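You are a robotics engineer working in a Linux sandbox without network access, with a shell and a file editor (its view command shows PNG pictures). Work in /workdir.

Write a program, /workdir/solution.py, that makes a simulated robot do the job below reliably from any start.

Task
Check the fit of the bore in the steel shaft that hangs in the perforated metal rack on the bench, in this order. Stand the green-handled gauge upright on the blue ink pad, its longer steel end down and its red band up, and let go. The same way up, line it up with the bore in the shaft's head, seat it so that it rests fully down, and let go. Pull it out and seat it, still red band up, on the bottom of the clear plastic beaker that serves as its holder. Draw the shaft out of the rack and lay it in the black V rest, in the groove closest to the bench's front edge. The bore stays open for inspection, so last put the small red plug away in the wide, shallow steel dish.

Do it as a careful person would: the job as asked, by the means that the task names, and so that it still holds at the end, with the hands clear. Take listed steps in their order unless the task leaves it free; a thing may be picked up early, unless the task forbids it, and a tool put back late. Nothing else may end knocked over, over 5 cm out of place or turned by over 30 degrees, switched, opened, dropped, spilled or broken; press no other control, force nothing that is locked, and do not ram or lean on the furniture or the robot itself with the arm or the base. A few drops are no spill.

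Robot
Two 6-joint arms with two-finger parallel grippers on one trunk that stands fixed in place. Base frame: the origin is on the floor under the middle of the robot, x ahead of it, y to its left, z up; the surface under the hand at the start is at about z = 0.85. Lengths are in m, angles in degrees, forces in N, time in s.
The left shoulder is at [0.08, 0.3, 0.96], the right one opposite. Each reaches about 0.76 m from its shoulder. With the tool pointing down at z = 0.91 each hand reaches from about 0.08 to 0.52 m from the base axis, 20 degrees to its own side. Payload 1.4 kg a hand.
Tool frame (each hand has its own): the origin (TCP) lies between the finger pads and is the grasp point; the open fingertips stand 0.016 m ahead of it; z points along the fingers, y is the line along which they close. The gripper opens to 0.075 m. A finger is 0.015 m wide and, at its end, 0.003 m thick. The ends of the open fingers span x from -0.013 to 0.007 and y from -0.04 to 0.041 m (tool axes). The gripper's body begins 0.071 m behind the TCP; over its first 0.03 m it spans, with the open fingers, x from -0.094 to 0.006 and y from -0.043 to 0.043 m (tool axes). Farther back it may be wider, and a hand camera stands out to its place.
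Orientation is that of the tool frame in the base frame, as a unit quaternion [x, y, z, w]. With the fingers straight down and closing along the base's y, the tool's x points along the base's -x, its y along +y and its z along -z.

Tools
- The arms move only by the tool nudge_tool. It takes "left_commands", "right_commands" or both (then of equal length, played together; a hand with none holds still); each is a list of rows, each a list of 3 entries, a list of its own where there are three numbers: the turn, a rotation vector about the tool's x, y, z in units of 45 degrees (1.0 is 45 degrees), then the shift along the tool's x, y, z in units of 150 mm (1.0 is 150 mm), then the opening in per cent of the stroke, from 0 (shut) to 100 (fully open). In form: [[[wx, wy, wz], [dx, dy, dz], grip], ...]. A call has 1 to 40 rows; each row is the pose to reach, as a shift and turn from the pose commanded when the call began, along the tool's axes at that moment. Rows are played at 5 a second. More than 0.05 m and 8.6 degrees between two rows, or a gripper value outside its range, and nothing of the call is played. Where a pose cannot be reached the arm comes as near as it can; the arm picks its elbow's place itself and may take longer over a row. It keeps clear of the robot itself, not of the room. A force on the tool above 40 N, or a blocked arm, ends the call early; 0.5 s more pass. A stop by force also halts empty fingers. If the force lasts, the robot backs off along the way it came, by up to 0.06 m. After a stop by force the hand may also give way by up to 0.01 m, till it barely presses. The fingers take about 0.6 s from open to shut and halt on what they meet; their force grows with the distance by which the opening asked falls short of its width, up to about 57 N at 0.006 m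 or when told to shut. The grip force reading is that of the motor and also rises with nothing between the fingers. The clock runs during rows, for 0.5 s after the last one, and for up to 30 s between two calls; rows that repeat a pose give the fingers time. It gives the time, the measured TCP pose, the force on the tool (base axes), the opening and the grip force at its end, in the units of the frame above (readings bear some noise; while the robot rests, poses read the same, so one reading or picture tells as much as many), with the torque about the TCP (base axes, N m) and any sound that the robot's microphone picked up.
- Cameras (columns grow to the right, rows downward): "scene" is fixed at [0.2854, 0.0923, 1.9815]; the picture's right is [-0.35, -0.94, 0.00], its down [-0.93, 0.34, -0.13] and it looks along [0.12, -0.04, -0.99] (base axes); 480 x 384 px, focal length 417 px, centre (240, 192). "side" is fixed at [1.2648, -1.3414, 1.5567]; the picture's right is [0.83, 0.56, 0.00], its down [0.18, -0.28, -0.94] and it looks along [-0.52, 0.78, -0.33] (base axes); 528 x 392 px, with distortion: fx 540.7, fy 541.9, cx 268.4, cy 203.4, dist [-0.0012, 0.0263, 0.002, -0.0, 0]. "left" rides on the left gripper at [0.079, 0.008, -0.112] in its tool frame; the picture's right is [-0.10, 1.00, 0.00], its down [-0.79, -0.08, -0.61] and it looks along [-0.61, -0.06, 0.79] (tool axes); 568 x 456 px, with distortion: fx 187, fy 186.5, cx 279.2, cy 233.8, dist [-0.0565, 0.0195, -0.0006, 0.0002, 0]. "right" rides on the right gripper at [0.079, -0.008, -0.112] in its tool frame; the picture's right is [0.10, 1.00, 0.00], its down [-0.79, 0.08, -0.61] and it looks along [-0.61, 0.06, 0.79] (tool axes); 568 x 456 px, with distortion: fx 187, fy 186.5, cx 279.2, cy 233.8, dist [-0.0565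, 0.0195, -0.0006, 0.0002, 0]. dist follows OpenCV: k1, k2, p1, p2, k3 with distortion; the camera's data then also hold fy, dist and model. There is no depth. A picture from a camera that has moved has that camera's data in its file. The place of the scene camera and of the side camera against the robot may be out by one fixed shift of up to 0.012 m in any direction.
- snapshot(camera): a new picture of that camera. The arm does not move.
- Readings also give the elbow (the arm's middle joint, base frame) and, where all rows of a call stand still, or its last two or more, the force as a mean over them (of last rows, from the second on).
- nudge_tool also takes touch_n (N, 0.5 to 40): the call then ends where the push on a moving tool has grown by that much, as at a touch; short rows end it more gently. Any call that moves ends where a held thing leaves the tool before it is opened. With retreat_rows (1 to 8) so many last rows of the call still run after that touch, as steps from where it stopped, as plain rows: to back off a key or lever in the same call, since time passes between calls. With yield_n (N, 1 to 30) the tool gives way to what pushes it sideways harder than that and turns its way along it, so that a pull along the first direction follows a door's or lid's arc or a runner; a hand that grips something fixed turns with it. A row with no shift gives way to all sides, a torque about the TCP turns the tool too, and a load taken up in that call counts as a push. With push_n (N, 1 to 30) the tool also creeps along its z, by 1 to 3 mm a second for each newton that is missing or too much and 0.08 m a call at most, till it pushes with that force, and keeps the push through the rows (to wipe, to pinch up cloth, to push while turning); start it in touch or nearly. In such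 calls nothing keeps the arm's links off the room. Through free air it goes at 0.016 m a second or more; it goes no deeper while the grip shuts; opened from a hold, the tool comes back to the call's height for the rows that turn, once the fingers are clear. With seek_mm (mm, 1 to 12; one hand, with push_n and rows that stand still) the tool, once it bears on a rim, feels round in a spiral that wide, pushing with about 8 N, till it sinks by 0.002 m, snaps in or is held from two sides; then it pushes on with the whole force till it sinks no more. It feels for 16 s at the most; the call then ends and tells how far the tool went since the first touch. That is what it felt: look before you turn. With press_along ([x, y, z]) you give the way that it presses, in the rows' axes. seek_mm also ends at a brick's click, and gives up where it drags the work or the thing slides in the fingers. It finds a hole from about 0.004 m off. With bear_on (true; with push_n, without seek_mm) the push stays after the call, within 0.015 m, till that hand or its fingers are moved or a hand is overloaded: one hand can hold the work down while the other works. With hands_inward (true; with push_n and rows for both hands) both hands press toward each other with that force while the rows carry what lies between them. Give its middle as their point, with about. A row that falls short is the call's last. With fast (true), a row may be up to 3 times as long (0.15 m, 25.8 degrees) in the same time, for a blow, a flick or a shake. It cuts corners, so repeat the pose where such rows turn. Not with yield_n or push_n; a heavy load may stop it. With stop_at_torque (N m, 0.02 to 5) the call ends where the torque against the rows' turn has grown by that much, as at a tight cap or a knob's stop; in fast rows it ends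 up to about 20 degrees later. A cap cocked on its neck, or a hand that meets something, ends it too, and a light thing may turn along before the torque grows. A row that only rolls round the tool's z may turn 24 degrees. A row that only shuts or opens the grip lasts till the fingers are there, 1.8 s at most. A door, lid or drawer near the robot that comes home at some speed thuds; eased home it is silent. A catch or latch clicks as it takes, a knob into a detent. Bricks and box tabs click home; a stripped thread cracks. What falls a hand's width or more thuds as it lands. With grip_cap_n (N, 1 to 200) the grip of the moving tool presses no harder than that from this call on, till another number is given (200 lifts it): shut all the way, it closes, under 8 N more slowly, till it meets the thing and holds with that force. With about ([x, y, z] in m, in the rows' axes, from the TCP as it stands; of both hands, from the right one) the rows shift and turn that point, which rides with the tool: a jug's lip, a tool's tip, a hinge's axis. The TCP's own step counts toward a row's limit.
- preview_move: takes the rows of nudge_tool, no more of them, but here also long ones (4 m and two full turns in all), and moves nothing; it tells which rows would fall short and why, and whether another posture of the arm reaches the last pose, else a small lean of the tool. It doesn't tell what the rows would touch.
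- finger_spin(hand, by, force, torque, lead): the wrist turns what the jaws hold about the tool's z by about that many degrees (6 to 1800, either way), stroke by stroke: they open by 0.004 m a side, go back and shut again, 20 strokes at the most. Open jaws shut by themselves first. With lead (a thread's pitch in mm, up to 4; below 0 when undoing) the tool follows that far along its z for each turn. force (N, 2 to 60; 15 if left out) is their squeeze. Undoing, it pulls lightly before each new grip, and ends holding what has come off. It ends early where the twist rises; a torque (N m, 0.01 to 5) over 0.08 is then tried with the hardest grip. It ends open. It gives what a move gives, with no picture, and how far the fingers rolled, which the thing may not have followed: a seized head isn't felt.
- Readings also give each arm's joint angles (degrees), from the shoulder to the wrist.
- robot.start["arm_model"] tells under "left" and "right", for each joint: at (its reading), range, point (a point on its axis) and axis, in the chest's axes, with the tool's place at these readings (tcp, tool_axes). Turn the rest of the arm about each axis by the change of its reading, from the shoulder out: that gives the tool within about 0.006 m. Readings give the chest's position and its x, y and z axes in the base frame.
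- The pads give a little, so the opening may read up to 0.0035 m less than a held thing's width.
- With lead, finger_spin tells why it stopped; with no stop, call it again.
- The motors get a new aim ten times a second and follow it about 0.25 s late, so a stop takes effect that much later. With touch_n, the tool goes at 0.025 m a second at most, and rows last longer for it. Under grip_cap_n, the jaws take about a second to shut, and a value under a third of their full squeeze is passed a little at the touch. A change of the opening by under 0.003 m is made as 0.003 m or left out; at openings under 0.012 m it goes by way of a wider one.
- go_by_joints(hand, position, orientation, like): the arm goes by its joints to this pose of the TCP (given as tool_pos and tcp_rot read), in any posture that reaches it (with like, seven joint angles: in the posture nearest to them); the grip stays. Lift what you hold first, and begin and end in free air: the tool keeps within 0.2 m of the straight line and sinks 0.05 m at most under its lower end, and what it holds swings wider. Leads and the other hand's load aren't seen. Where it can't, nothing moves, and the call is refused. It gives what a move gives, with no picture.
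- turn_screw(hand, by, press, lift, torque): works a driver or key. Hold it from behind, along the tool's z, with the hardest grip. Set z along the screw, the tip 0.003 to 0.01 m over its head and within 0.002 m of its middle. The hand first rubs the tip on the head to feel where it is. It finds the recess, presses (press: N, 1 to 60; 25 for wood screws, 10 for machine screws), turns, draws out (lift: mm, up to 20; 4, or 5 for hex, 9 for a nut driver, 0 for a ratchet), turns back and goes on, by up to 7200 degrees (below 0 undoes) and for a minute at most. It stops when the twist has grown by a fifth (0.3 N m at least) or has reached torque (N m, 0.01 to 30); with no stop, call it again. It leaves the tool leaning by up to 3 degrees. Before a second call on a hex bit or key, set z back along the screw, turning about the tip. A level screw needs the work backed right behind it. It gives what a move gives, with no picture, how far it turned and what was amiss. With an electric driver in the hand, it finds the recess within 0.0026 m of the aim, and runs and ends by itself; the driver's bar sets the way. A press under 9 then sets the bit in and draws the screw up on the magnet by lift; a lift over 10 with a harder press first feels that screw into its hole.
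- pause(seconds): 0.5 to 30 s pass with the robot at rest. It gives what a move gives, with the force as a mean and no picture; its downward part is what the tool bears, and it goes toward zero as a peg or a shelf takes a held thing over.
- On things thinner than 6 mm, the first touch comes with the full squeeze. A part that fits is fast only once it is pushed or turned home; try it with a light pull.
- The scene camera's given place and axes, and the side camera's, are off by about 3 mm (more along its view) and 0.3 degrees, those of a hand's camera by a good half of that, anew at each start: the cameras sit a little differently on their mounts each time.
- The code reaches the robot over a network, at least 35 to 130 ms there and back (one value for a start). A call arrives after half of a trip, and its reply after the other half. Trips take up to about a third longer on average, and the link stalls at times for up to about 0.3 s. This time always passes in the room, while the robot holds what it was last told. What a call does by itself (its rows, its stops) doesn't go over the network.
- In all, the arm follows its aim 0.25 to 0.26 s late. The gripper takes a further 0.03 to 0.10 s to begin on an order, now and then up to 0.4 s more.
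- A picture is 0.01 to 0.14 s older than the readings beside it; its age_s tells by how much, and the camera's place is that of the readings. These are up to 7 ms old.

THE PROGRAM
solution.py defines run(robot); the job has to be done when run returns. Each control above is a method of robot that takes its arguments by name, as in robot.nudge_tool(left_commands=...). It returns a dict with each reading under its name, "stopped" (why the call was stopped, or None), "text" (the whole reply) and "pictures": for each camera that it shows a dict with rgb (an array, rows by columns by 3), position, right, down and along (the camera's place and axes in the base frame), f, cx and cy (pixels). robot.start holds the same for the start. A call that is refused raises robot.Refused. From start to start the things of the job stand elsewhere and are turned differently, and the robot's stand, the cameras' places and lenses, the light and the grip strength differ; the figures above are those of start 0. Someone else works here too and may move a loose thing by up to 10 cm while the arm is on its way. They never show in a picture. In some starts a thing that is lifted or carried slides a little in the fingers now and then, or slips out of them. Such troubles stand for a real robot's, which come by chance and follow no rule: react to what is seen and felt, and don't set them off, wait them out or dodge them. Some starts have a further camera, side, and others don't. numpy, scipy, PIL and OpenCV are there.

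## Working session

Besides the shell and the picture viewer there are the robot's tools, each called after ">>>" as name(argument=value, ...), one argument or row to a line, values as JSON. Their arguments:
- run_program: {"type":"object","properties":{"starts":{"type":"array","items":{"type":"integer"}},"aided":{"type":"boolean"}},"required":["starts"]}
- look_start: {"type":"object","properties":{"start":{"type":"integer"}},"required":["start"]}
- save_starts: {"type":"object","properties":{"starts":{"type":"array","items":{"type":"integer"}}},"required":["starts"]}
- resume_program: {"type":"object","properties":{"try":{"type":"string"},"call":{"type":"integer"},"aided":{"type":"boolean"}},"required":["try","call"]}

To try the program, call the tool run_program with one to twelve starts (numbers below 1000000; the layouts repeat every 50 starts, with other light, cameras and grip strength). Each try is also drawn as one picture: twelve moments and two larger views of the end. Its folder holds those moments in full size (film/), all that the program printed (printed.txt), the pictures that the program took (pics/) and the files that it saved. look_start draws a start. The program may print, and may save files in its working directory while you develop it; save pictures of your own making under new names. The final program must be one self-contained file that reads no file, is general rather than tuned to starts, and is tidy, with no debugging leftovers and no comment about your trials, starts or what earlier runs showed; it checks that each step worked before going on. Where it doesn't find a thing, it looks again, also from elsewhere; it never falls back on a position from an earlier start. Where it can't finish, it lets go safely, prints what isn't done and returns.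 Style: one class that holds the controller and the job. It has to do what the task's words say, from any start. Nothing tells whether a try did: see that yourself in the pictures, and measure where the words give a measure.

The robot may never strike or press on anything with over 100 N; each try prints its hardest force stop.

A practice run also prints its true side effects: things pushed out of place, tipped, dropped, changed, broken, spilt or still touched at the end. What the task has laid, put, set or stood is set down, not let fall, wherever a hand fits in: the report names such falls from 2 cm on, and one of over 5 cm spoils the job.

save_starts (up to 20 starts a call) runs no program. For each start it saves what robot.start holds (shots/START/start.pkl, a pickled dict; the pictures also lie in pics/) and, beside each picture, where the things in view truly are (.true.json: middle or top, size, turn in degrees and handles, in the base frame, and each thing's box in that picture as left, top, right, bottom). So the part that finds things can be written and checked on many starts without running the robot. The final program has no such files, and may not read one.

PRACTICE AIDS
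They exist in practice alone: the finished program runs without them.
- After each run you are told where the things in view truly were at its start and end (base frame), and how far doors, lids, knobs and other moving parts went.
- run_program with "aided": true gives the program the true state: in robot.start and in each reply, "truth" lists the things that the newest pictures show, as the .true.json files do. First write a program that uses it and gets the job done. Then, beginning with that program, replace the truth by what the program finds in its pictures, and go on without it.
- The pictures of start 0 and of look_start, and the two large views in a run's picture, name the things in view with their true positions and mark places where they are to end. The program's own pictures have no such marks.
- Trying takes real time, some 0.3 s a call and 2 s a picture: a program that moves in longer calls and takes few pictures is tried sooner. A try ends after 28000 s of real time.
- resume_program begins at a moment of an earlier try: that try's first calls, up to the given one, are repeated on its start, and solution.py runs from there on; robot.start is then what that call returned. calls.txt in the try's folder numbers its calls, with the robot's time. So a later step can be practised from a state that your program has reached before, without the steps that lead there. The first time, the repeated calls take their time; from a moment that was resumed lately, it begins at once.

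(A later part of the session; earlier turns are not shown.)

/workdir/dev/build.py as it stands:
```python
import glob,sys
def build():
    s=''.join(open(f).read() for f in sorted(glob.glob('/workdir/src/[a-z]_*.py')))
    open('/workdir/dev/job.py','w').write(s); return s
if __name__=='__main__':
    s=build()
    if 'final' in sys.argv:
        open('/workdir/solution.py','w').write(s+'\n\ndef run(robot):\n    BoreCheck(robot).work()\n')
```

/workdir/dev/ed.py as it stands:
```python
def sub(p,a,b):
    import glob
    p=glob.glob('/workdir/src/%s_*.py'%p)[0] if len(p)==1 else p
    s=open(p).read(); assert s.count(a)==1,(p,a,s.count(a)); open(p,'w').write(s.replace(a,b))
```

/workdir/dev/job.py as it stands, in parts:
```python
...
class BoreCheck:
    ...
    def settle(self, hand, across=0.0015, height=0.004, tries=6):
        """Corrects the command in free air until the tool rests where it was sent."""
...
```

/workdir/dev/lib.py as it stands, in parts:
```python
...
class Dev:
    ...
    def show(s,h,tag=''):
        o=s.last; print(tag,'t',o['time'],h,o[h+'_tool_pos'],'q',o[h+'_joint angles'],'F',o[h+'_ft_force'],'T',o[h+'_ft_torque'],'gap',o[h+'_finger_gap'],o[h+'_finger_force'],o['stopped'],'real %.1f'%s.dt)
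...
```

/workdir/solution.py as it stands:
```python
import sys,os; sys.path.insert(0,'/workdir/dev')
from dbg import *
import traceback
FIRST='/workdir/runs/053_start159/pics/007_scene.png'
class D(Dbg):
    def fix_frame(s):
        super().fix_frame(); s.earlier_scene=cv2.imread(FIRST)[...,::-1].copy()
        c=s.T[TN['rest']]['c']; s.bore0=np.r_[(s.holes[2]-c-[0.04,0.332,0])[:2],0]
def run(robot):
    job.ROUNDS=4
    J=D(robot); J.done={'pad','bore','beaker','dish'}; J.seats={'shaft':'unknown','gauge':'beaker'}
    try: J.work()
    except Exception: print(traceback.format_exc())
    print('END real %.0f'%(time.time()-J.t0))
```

View /workdir/runs/060_start159/film.png

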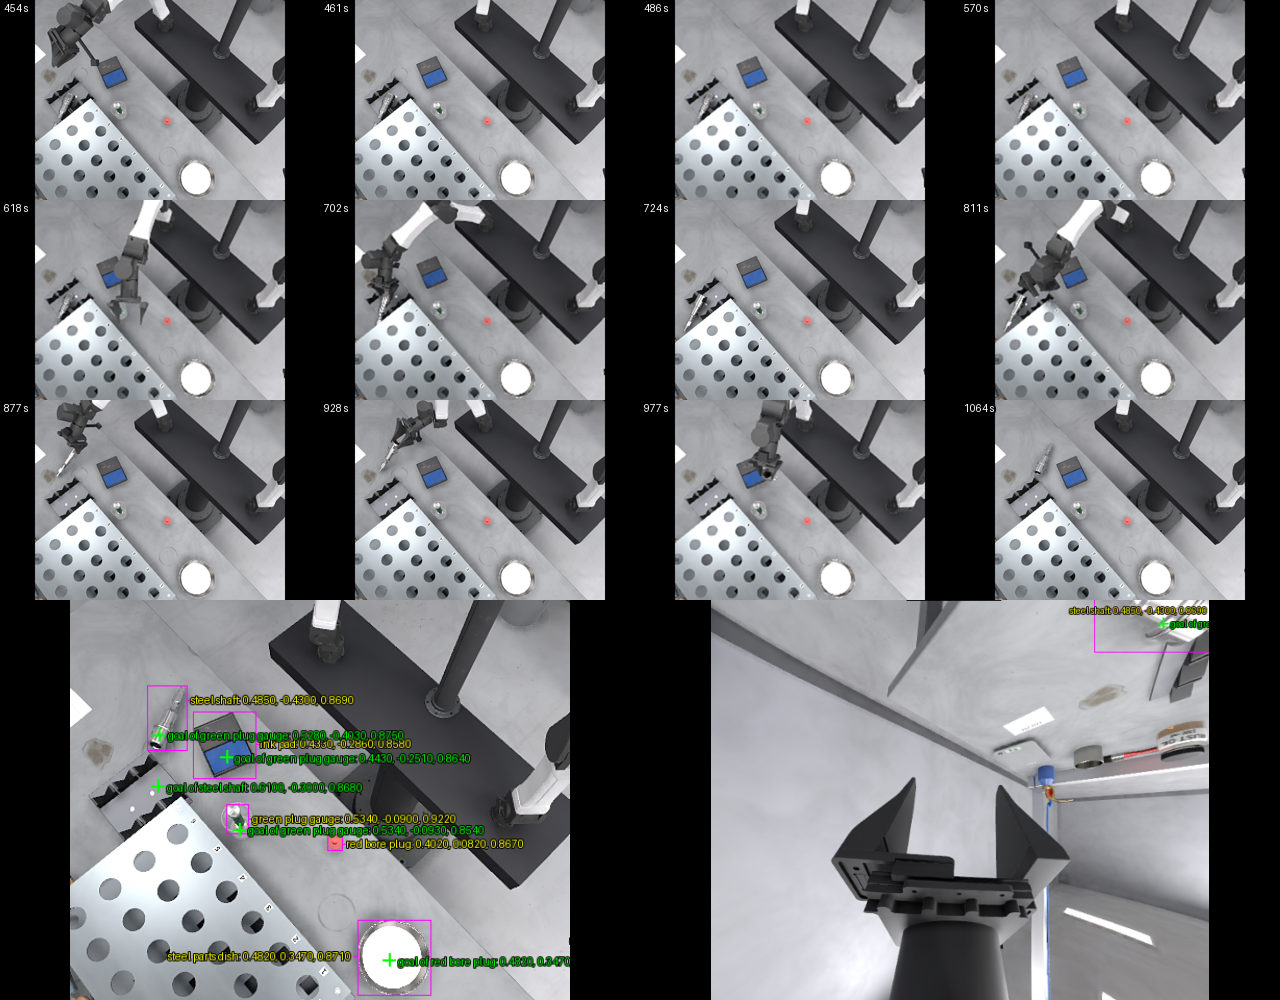

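```bash
cd /workdir/dev; grep -n -i "setback\|> take\|> set_down\|> line_up\|> hand_over\|> give_up\|> survey\|plan\|locate shaft\|Not " ../runs/060_start159/log.txt | grep -v "File\|raise" | cut -c1-220 | head -50
```

```text
1:Setback: the right arm can't reach.
5:  > survey
42: locate shaft False [ 714. -237.  937.] err [-31.1 -11.2 -36.1] tilt 148.8 true 102 bench q [0.96 0.95 0.88 0.87] n 77 30s
64:PLAN shaft rest cinf None 0.5s
65:PLAN shaft bench cinf None 5.3s
66:PLAN shaft bench cinf None 5.4s
67:Setback: no grip serves to move the shaft.
71:  > survey
107: locate shaft False [ 788. -214.  918.] err [-1.4 -0.2  1.1] tilt 103.1 true 102 bench q [0.87 0.86 0.81 0.77] n 78 40s
117:PLAN shaft rest cinf None 0.9s
118:PLAN shaft bench c7.3 r:bench g162 l 140 p 37 q5 -29 q6 -27 | r:bench g162 l 140 p 56 q5 -32 q6 -66 4.7s
119:PLAN shaft bench c10.5 r:bench g162 l 140 p 37 q5 -29 q6 -27 | r:bench g162 l 140 p 56 q5 -32 q6 -66 4.8s
120:  > take shaft
138:PLAN shaft rest cinf None 0.4s
139:PLAN shaft bench c2.3 r:bench g162 l 140 p 56 q5 -32 q6 -67 3.8s
140:PLAN shaft bench c5.3 r:bench g162 l 140 p 56 q5 -32 q6 -67 3.5s
141:  > line_up shaft
146:Setback: a move ended early: stopped (right hand): the held thing left the tool; the commanded pose is now the measured one.
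153:  > survey
185: locate shaft False [ 832. -252.  872.] err [-2.5  3.2  6.7] tilt 85.5 true 81 bench q [0.86 0.56 0.56 0.56] n 78 38s
201:PLAN shaft rest cinf None 1.1s
202:PLAN shaft bench c11.9 r:bench g165 l 130 p 40 q5  -2 q6 -31 | r:bench g165 l 130 p 46 q5 -16 q6 -15 5.3s
203:PLAN shaft bench c14.6 r:bench g162 l 130 p 40 q5  -2 q6 -31 | r:bench g162 l 130 p 46 q5 -16 q6 -15 6.0s
204:  > take shaft
221:PLAN shaft rest cinf None 0.4s
222:PLAN shaft bench c3.6 r:bench g165 l 130 p 46 q5 -15 q6 -15 4.5s
223:PLAN shaft bench c6.6 r:bench g165 l 130 p 46 q5 -15 q6 -15 4.5s
224:  > line_up shaft
326:Setback: the right arm can't reach.
365:PLAN shaft bench c8.8 r:air g175 l 130 p 46 q5  -3 q6  -1 | l:air g 92 l -10 p-10 q5  19 q6  -4 | l:bench g 92 l -10 p 74 q5  -6 q6 -22 4.5s
366:PLAN shaft bench c12.5 r:air g175 l 130 p 46 q5  -4 q6  -3 | l:air g100 l 160 p 20 q5  70 q6-101 | l:bench g100 l 160 p 76 q5  12 q6  63 4.6s
367:  > hand_over shaft
378:Setback: the shaft isn't where it was.
387:PLAN shaft bench c8.8 r:air g175 l 130 p 46 q5  -3 q6  -1 | l:air g 99 l -10 p-10 q5  19 q6  -4 | l:bench g 99 l -10 p 74 q5  -6 q6 -22 5.2s
388:PLAN shaft bench c11.9 r:air g175 l 130 p 46 q5  -3 q6  -1 | l:air g 93 l   0 p -0 q5  19 q6  -1 | l:bench g 93 l   0 p 84 q5  -2 q6 -21 5.3s
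389:  > hand_over shaft
400:Setback: the shaft isn't where it was.
423:Not done: lay the shaft in the V rest's front groove.
```

```bash
cd /workdir/dev; L=../runs/060_start159/log.txt; f(){ sed -n "$1p" $L | grep -v "^  File\|^    [a-z~^]\|^ *[~^]*$" | sed 's/  */ /g; s/\[ /[/g; s/ \]/]/g; s/ dq \[[^]]*\]//' | cut -c1-180; }; f 120,146; echo ...; f 204,262;
```

```text
 > take shaft
 > grasp shaft
 #70 t690.0 r n18 at [619.8 -325.5 919.4] miss [1.7 -0.5 4.4] gap 75.0 w0.0 
 #71 t690.9 r n2 at [619. -324.4 915.5] miss [0.8 0.6 0.6] gap 75.0 w0.0 
 #72 look 21 right
 track shaft [21] True q 0.36 moved [-0.4 -1.6 -0.9] [-0.57 0.04] err [-4.3 -0.6 0.3] tilt 103.1 true 102
 #73 t693.6 r n9 at [653.4 -303.7 880.4] miss [-1.4 -0.9 -0.7] gap 75.0 w0.0 
 #74 t695.0 r n3 at [655.3 -304.2 880.5] miss [0.5 -1.4 -0.6] gap 43.4 w0.0 
 #75 t695.8 r n0 at [655.6 -304.1 880.7] miss [0.9 -1.3 -0.4] gap 43.4 w9.0 T[717 -263 896]/102
 #76 t696.6 r n0 at [655.9 -304.4 881.6] miss [1.2 -1.6 0.5] gap 43.4 w9.0 T[717 -263 896]/102
 #77 t697.4 r n0 at [656.3 -303.6 882.5] miss [1.6 -0.8 1.3] gap 43.4 w9.0 T[717 -262 896]/102
 #78 t698.1 r n0 at [656.8 -303.5 882.9] miss [2.1 -0.7 1.7] gap 43.4 w9.0 T[717 -262 896]/102
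 #79 t698.9 r n0 at [662.2 -301.9 889.7] miss [7.7 0.9 8.3] gap 43.2 w9.0 T[723 -260 898]/99
 > draw_out right
 #80 t699.8 r n0 at [654.3 -301.9 909.7] miss [-1. 2.2 -0.3] gap 43.0 w9.0 T[716 -260 904]/87
 #81 t701.1 r n0 at [655.9 -303.5 921.6] miss [0.6 0.6 1.] gap 43.0 w9.0 T[717 -261 907]/81
 #82 t701.9 r n0 at [656. -303.6 921.8] miss [0.7 0.6 1.2] gap 43.0 w9.0 T[718 -261 907]/81
 #83 t702.7 r n0 at [656. -303.6 922.] miss [0.7 0.6 1.4] gap 43.0 w9.0 T[718 -261 908]/80
PLAN shaft rest cinf None 0.4s
PLAN shaft bench c2.3 r:bench g162 l 140 p 56 q5 -32 q6 -67 3.8s
PLAN shaft bench c5.3 r:bench g162 l 140 p 56 q5 -32 q6 -67 3.5s
 > line_up shaft
 #84 t712.2 r n0 at [657.8 -303.7 929.7] miss [288.4 -164.2 -12.6] gap 43.2 w9.0 T[719 -262 910]/76
 #85 t713.0 r n0 at [657.8 -303.6 947.] miss [288.6 -164.1 4.4] gap 43.2 w9.0 T[718 -266 919]/69
 #86 t713.8 r n0 at [654.7 -304.4 964.5] miss [285.7 -164.9 21.7] gap 43.0 w9.0 T[712 -268 928]/61
 #87 !! go_by_joints a move ended early: stopped (right hand): the held thing left the tool; the commanded pose is now the measured one
Setback: a move ended early: stopped (right hand): the held thing left the tool; the commanded pose is now the measured one.
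...
 > take shaft
 > grasp shaft
 #122 t835.4 r n18 at [638.4 -324.2 925.2] miss [0.5 -0.2 2.4] gap 74.9 w0.0 
 #123 look 31 right
 track shaft [31] True q 0.41 moved [-3.6 1.5 -1.] [0.88 -0.01] err [-7.4 -0.7 5.5] tilt 85.5 true 81
 #124 t838.5 r n10 at [676.8 -322.9 886.6] miss [-0.2 0.2 0.5] gap 74.9 w0.0 
 #125 t840.0 r n3 at [677.1 -323.2 887.1] miss [0.1 -0.1 1.] gap 43.4 w0.0 
 #126 t840.8 r n0 at [677.6 -323.4 887.4] miss [0.6 -0.3 1.3] gap 43.2 w9.0 T[753 -294 872]/81
 #127 t841.6 r n0 at [678. -323.7 888.6] miss [1. -0.6 2.5] gap 43.2 w9.0 T[753 -294 872]/81
 #128 t842.4 r n0 at [678.4 -323.7 889.] miss [1.5 -0.6 2.9] gap 43.2 w9.0 T[753 -294 872]/81
 #129 t843.2 r n0 at [678.9 -323.2 889.9] miss [2. -0.1 3.7] gap 43.2 w9.0 T[753 -294 872]/81
 #130 t844.0 r n0 at [679.4 -323. 890.4] miss [2.5 0.1 4.2] gap 43.2 w9.0 T[754 -294 872]/81
 > draw_out right
 #131 t844.8 r n0 at [679.7 -322.8 913.7] miss [2.7 0.4 3.] gap 43.4 w9.0 T[754 -297 884]/73
 #132 t845.6 r n0 at [681.7 -319.7 939.7] miss [4.9 3.5 12.3] gap 43.2 w9.0 T[753 -302 897]/63
 #133 t846.4 r n0 at [681.8 -319.7 939.5] miss [5. 3.5 12.1] gap 43.0 w9.0 T[753 -302 898]/63
 #134 t847.2 r n0 at [681.8 -319.7 939.7] miss [5. 3.5 12.3] gap 43.0 w9.0 T[753 -302 898]/63
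PLAN shaft rest cinf None 0.4s
PLAN shaft bench c3.6 r:bench g165 l 130 p 46 q5 -15 q6 -15 4.5s
PLAN shaft bench c6.6 r:bench g165 l 130 p 46 q5 -15 q6 -15 4.5s
 > line_up shaft
 #135 t857.8 r n0 at [678.5 -322.6 943.1] miss [199.1 125.3 0.] gap 43.0 w9.0 T[749 -304 899]/62
 #136 t858.6 r n0 at [673.9 -329.5 944.4] miss [194.6 118.5 1.3] gap 43.0 w9.0 T[745 -311 900]/61
 #137 t859.4 r n0 at [663.7 -344.3 947.5] miss [184.5 103.9 4.5] gap 43.0 w9.0 T[734 -328 902]/60
 #138 t860.2 r n0 at [651.7 -358.3 950.] miss [172.6 90.1 7.1] gap 43.0 w9.0 T[722 -344 903]/59
 #139 t861.0 r n0 at [644.6 -364.5 950.7] miss [165.7 84. 7.8] gap 43.0 w9.0 T[716 -349 904]/60
 #140 t861.9 r n0 at [642.2 -367.4 948.4] miss [163.4 81.2 5.4] gap 43.0 w9.0 T[715 -349 904]/61
 #141 t862.7 r n0 at [615.7 -399.6 969.3] miss [137.3 49.3 26.4] gap 42.4 w9.0 T[683 -393 916]/53
 #142 t863.5 r n0 at [602.3 -406.9 971.1] miss [124. 42.1 28.3] gap 43.0 w9.0 T[669 -400 917]/52
 #143 t864.3 r n0 at [584.2 -417.6 968.] miss [105.9 31.5 25.4] gap 43.0 w9.0 T[650 -412 913]/51
 #144 t865.2 r n0 at [567.5 -425.5 968.6] miss [89.3 23.8 26.2] gap 43.0 w9.0 T[633 -420 913]/50
 #145 t866.0 r n0 at [550.4 -433. 969.6] miss [72.4 16.4 27.3] gap 43.0 w9.0 T[616 -428 914]/50
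 #146 t866.8 r n0 at [533.9 -439.7 969.9] miss [56. 9.8 27.8] gap 43.0 w9.0 T[599 -436 914]/50
 #147 t867.6 r n0 at [516.6 -445.9 969.5] miss [38.9 3.7 27.5] gap 43.0 w9.0 T[582 -442 914]/50
 #148 t868.5 r n0 at [505.6 -449.3 969.6] miss [28. 0.4 27.7] gap 43.0 w9.0 T[571 -446 914]/50
 #149 t869.3 r n0 at [499.5 -450.6 969.4] miss [21.9 -0.9 27.5] gap 43.0 w9.0 T[565 -447 914]/50
 #150 t870.4 r n2 at [496. -451.9 964.7] miss [18.3 -2.2 23.] gap 43.0 w9.0 T[563 -447 912]/52
 #151 t871.4 r n2 at [489.8 -452.6 954.5] miss [11.9 -2.8 13.1] gap 43.0 w9.0 T[561 -448 907]/56
 #152 t872.3 r n2 at [487.3 -452.1 950.8] miss [9.3 -2.3 9.5] gap 43.0 w9.0 T[559 -448 905]/58
 #153 t873.3 r n2 at [485.3 -451.2 947.4] miss [7.3 -1.4 6.2] gap 43.0 w9.0 T[558 -448 903]/59
 #154 t874.2 r n0 at [484.2 -451.2 945.3] miss [6.1 -1.4 4.2] gap 43.0 w9.0 T[557 -448 902]/60
 #155 t875.0 r n0 at [484.2 -451.2 945.3] miss [6.1 -1.4 4.2] gap 43.0 w9.0 T[557 -448 902]/60
 #156 t875.8 r n0 at [483.3 -451.3 944.5] miss [5.2 -1.5 3.5] gap 43.0 w9.0 T[557 -448 902]/60
 #157 t876.6 r n0 at [483.4 -451.2 944.5] miss [5.3 -1.4 3.5] gap 43.0 w9.0 T[557 -448 902]/60
 #158 look 32 right
 #159 look 33 scene
 track shaft [32, 33] True q 0.25 moved [7.8 0.8 -1.] [0. 0.] err [8.2 -2.1 31.1] tilt 84.9 true 60
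 track shaft [32, 33] True q 0.32 moved [-19.7 0.6 -63.8] [-8.43 21.02] err [-1.5 -1.7 1.2] tilt 62.3 true 60
 track shaft [] False q 0.00 moved [0. 0. 0.] [-0. 0.] err [-1.5 -1.7 1.2] tilt 62.3 true 60
 track shaft [32, 33] True q 0.32 moved [-0.2 0.1 0.] [0. -0.] err [-1.7 -1.6 1.2] tilt 62.3 true 60
 #160 t878.5 r n0 at [484.3 -452.4 942.5] miss [11.7 -0.8 19.9] gap 43.0 w9.0 T[558 -449 900]/61
 #161 t879.3 r n0 at [483.5 -451.9 941.5] miss [11. -0.3 18.8] gap 43.0 w9.0 T[558 -449 900]/62
 #162 t880.2 r n0 at [482.1 -452.1 939.3] miss [9.7 -0.5 16.5] gap 43.0 w9.0 T[557 -449 898]/63
 #163 t881.0 r n0 at [480.8 -451.4 937.1] miss [8.5 0.2 14.1] gap 43.0 w9.0 T[556 -449 897]/64
 #164 t881.8 r n0 at [479.8 -451.5 934.7] miss [7.6 0. 11.6] gap 43.0 w9.0 T[556 -449 896]/64
 #165 t882.6 r n0 at [478.1 -451.3 931.9] miss [6. 0.2 8.7] gap 43.0 w9.0 T[555 -449 894]/66
 #166 t883.4 r n0 at [476.9 -451.4 929.8] miss [4.9 0.1 6.4] gap 43.0 w9.0 T[554 -449 893]/66
 #167 t884.2 r n0 at [475.4 -452.1 927.4] miss [3.5 -0.6 3.9] gap 43.0 w9.0 T[553 -450 892]/67
 #168 t885.0 r n0 at [474.8 -451.9 925.9] miss [3.1 -0.5 2.3] gap 43.0 w9.0 T[553 -450 891]/68
```

```bash
cd /workdir/dev; L=../runs/060_start159/log.txt; f(){ sed -n "$1p" $L | grep -v "^  File\|^    [a-z~^]\|^ *[~^]*$" | sed 's/  */ /g; s/\[ /[/g; s/ \]/]/g; s/ dq \[[^]]*\]//' | cut -c1-150; }; f 263,425 | awk '!/^ #[0-9]+ t/ || NR%6==0'
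```

```text
 #174 t889.8 r n0 at [475.2 -454.8 927.2] miss [4.6 -3.7 2.6] gap 43.0 w9.0 T[553 -454 892]/67
 #180 t894.6 r n0 at [473.8 -455.3 931.4] miss [4. -4.4 6.3] gap 43.0 w9.0 T[552 -454 894]/66
 #186 t899.3 r n0 at [473.1 -453.6 931.6] miss [3.3 -2.7 6.5] gap 43.0 w9.0 T[551 -453 895]/65
 #192 look 34 right
 #193 look 35 scene
 track shaft [34, 35] False q 0.16 moved [0. 0. 0.] [-0. 0.] err [5.4 1.2 25.7] tilt 85.1 true 66
 track shaft [34, 35] True q 0.29 moved [-12.5 -1.9 -58.4] [-8.82 19.39] err [1.7 0.8 -0.7] tilt 63.9 true 66
 track shaft [] False q 0.00 moved [0. 0. 0.] [-0. 0.] err [1.7 0.8 -0.7] tilt 63.9 true 66
 track shaft [34, 35] True q 0.29 moved [-0. -0. 0.] [-0. -0.] err [1.7 0.8 -0.7] tilt 63.9 true 66
 #194 t905.0 r n0 at [474.4 -453. 929.9] miss [5.6 0.3 10.6] gap 43.0 w9.0 T[552 -453 894]/66
 #200 t909.8 r n0 at [470.2 -453.4 921.3] miss [2.2 -0.4 1.7] gap 43.0 w9.0 T[550 -451 890]/69
 #206 t914.6 r n0 at [470. -452.9 932.] miss [3.2 -0.4 12.] gap 43.0 w9.0 T[547 -452 895]/65
 #212 t919.5 r n0 at [469.8 -455.7 953.6] miss [4.6 -4. 33.3] gap 43.0 w9.0 T[542 -455 907]/56
 #218 t924.9 r n2 at [470.4 -455.1 959.3] miss [5.8 -3.8 38.9] gap 43.0 w9.0 T[539 -455 911]/53
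 #222 look 36 right
 #223 look 37 scene
 track shaft [36, 37] False q 0.10 moved [0. 0. 0.] [0. 0.] err [18.2 2.8 54.6] tilt 92.2 true 52
 track shaft [36, 37] True q 0.34 moved [-37.8 -9. -114.2] [-14.77 36.92] err [-1. -2.3 -1.4] tilt 52.5 true 52
 track shaft [] False q 0.00 moved [0. 0. 0.] [-0. -0.] err [-1. -2.3 -1.4] tilt 52.5 true 52
 track shaft [36, 37] True q 0.34 moved [0. -0.1 0.] [-0. 0.] err [-1. -2.4 -1.4] tilt 52.5 true 52
Setback: the right arm can't reach.
 > recover
 #224 t929.6 l n0 at [278.5 561. 1155.2] miss [0.1 0. -0.1] gap 75.0 w0.0 
 #230 t934.9 r n0 at [482.7 -464.9 983.2] miss [125.7 91.2 -185.4] gap 43.0 w9.0 T[544 -466 921]/43
 #236 t939.8 r n0 at [525.2 -528.9 1037.7] miss [168.1 28.1 -131.2] gap 43.0 w9.0 T[554 -533 953]/18
 #242 t944.8 r n0 at [527.3 -570.7 1072.9] miss [169.3 -12.7 -95.8] gap 43.0 w9.0 T[542 -570 984]/7
 #248 t949.6 r n0 at [497.4 -590.1 1109.7] miss [138.4 -31.3 -58.3] gap 43.0 w9.0 T[497 -583 1020]/6
 #254 t954.5 r n0 at [436.7 -586.1 1148.] miss [76.5 -26.8 -18.7] gap 43.0 w9.0 T[421 -571 1063]/17
 #260 t959.3 r n0 at [363.1 -561.8 1178.4] miss [2.1 -2.3 13.1] gap 43.0 w9.0 T[347 -548 1094]/17
PLAN shaft bench c8.8 r:air g175 l 130 p 46 q5 -3 q6 -1 | l:air g 92 l -10 p-10 q5 19 q6 -4 | l:bench g 92 l -10 p 74 q5 -6 q6 -22 4.5s
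PLAN shaft bench c12.5 r:air g175 l 130 p 46 q5 -4 q6 -3 | l:air g100 l 160 p 20 q5 70 q6-101 | l:bench g100 l 160 p 76 q5 12 q6 63 4.6s
 > hand_over shaft
 #263 t976.3 r n0 at [433.8 -99.2 1145.4] miss [2.1 1.8 0.5] gap 43.0 w9.0 T[410 -114 1064]/19
 > grasp shaft
 #268 look 38 left
 track shaft [38] False q 0.08 moved [0. 0. 0.] [-0. -0.] err [25.2 13.5 -2.6] tilt 0.4 true 19
Setback: the shaft isn't where it was.
 > recover
 #271 t993.1 l n28 at [279.7 560.6 1150.8] miss [-0.3 0.6 0.8] gap 72.0 w0.0 
PLAN shaft bench c8.8 r:air g175 l 130 p 46 q5 -3 q6 -1 | l:air g 99 l -10 p-10 q5 19 q6 -4 | l:bench g 99 l -10 p 74 q5 -6 q6 -22 5.2s
PLAN shaft bench c11.9 r:air g175 l 130 p 46 q5 -3 q6 -1 | l:air g 93 l 0 p -0 q5 19 q6 -1 | l:bench g 93 l 0 p 84 q5 -2 q6 -21 5.3s
 > hand_over shaft
 #280 t1021.5 r n0 at [432.3 -100.1 1148.8] miss [0.6 1. 3.8] gap 43.0 w9.0 T[410 -113 1066]/18
 > grasp shaft
 #283 look 39 left
 track shaft [39] False q 0.08 moved [0. 0. 0.] [-0. 0.] err [23.6 14.8 -1.9] tilt 0.8 true 18
Setback: the shaft isn't where it was.
 > recover
 #288 t1038.0 r n0 at [438.8 -96.2 1154.4] miss [6.6 4. 5.5] gap 43.0 w9.0 T[418 -108 1071]/16
 #294 t1050.8 r n0 at [445.9 -446. 1024.6] miss [5.9 2.3 16.1] gap 43.0 w9.0 T[431 -456 940]/13
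 #300 t1058.2 r n7 at [403.2 -464.5 1038.7] miss [-0.7 -0.6 -2.1] gap 75.0 w0.0 
 > recover
Not done: lay the shaft in the V rest's front groove.
END real 1112
```

```bash
cd /workdir/dev; cat > e1.py <<'EOF'
from ed import sub
sub('g','''        """Brings a held thing over its seat, and in line with it by what the pictures show."""
''','''        """Brings a held thing over its seat, and in line with it by what the pictures show.

        A shaft that is only laid aside may swing in the fingers, as the bench will right it.
        """
''')
sub('g','''        for _ in range(3):
            self.settle(hand)
            if kind == "bore":''','''        for _ in range(0 if (name, kind) == ("shaft", "bench") else 3):
            self.settle(hand)
            if kind == "bore":''')
EOF
python e1.py; python build.py final; awk 'length>100' ../solution.py | wc -l; wc -l ../solution.py; python -m pyflakes ../solution.py 2>/dev/null | head
```

```text
0
1961 ../solution.py
```

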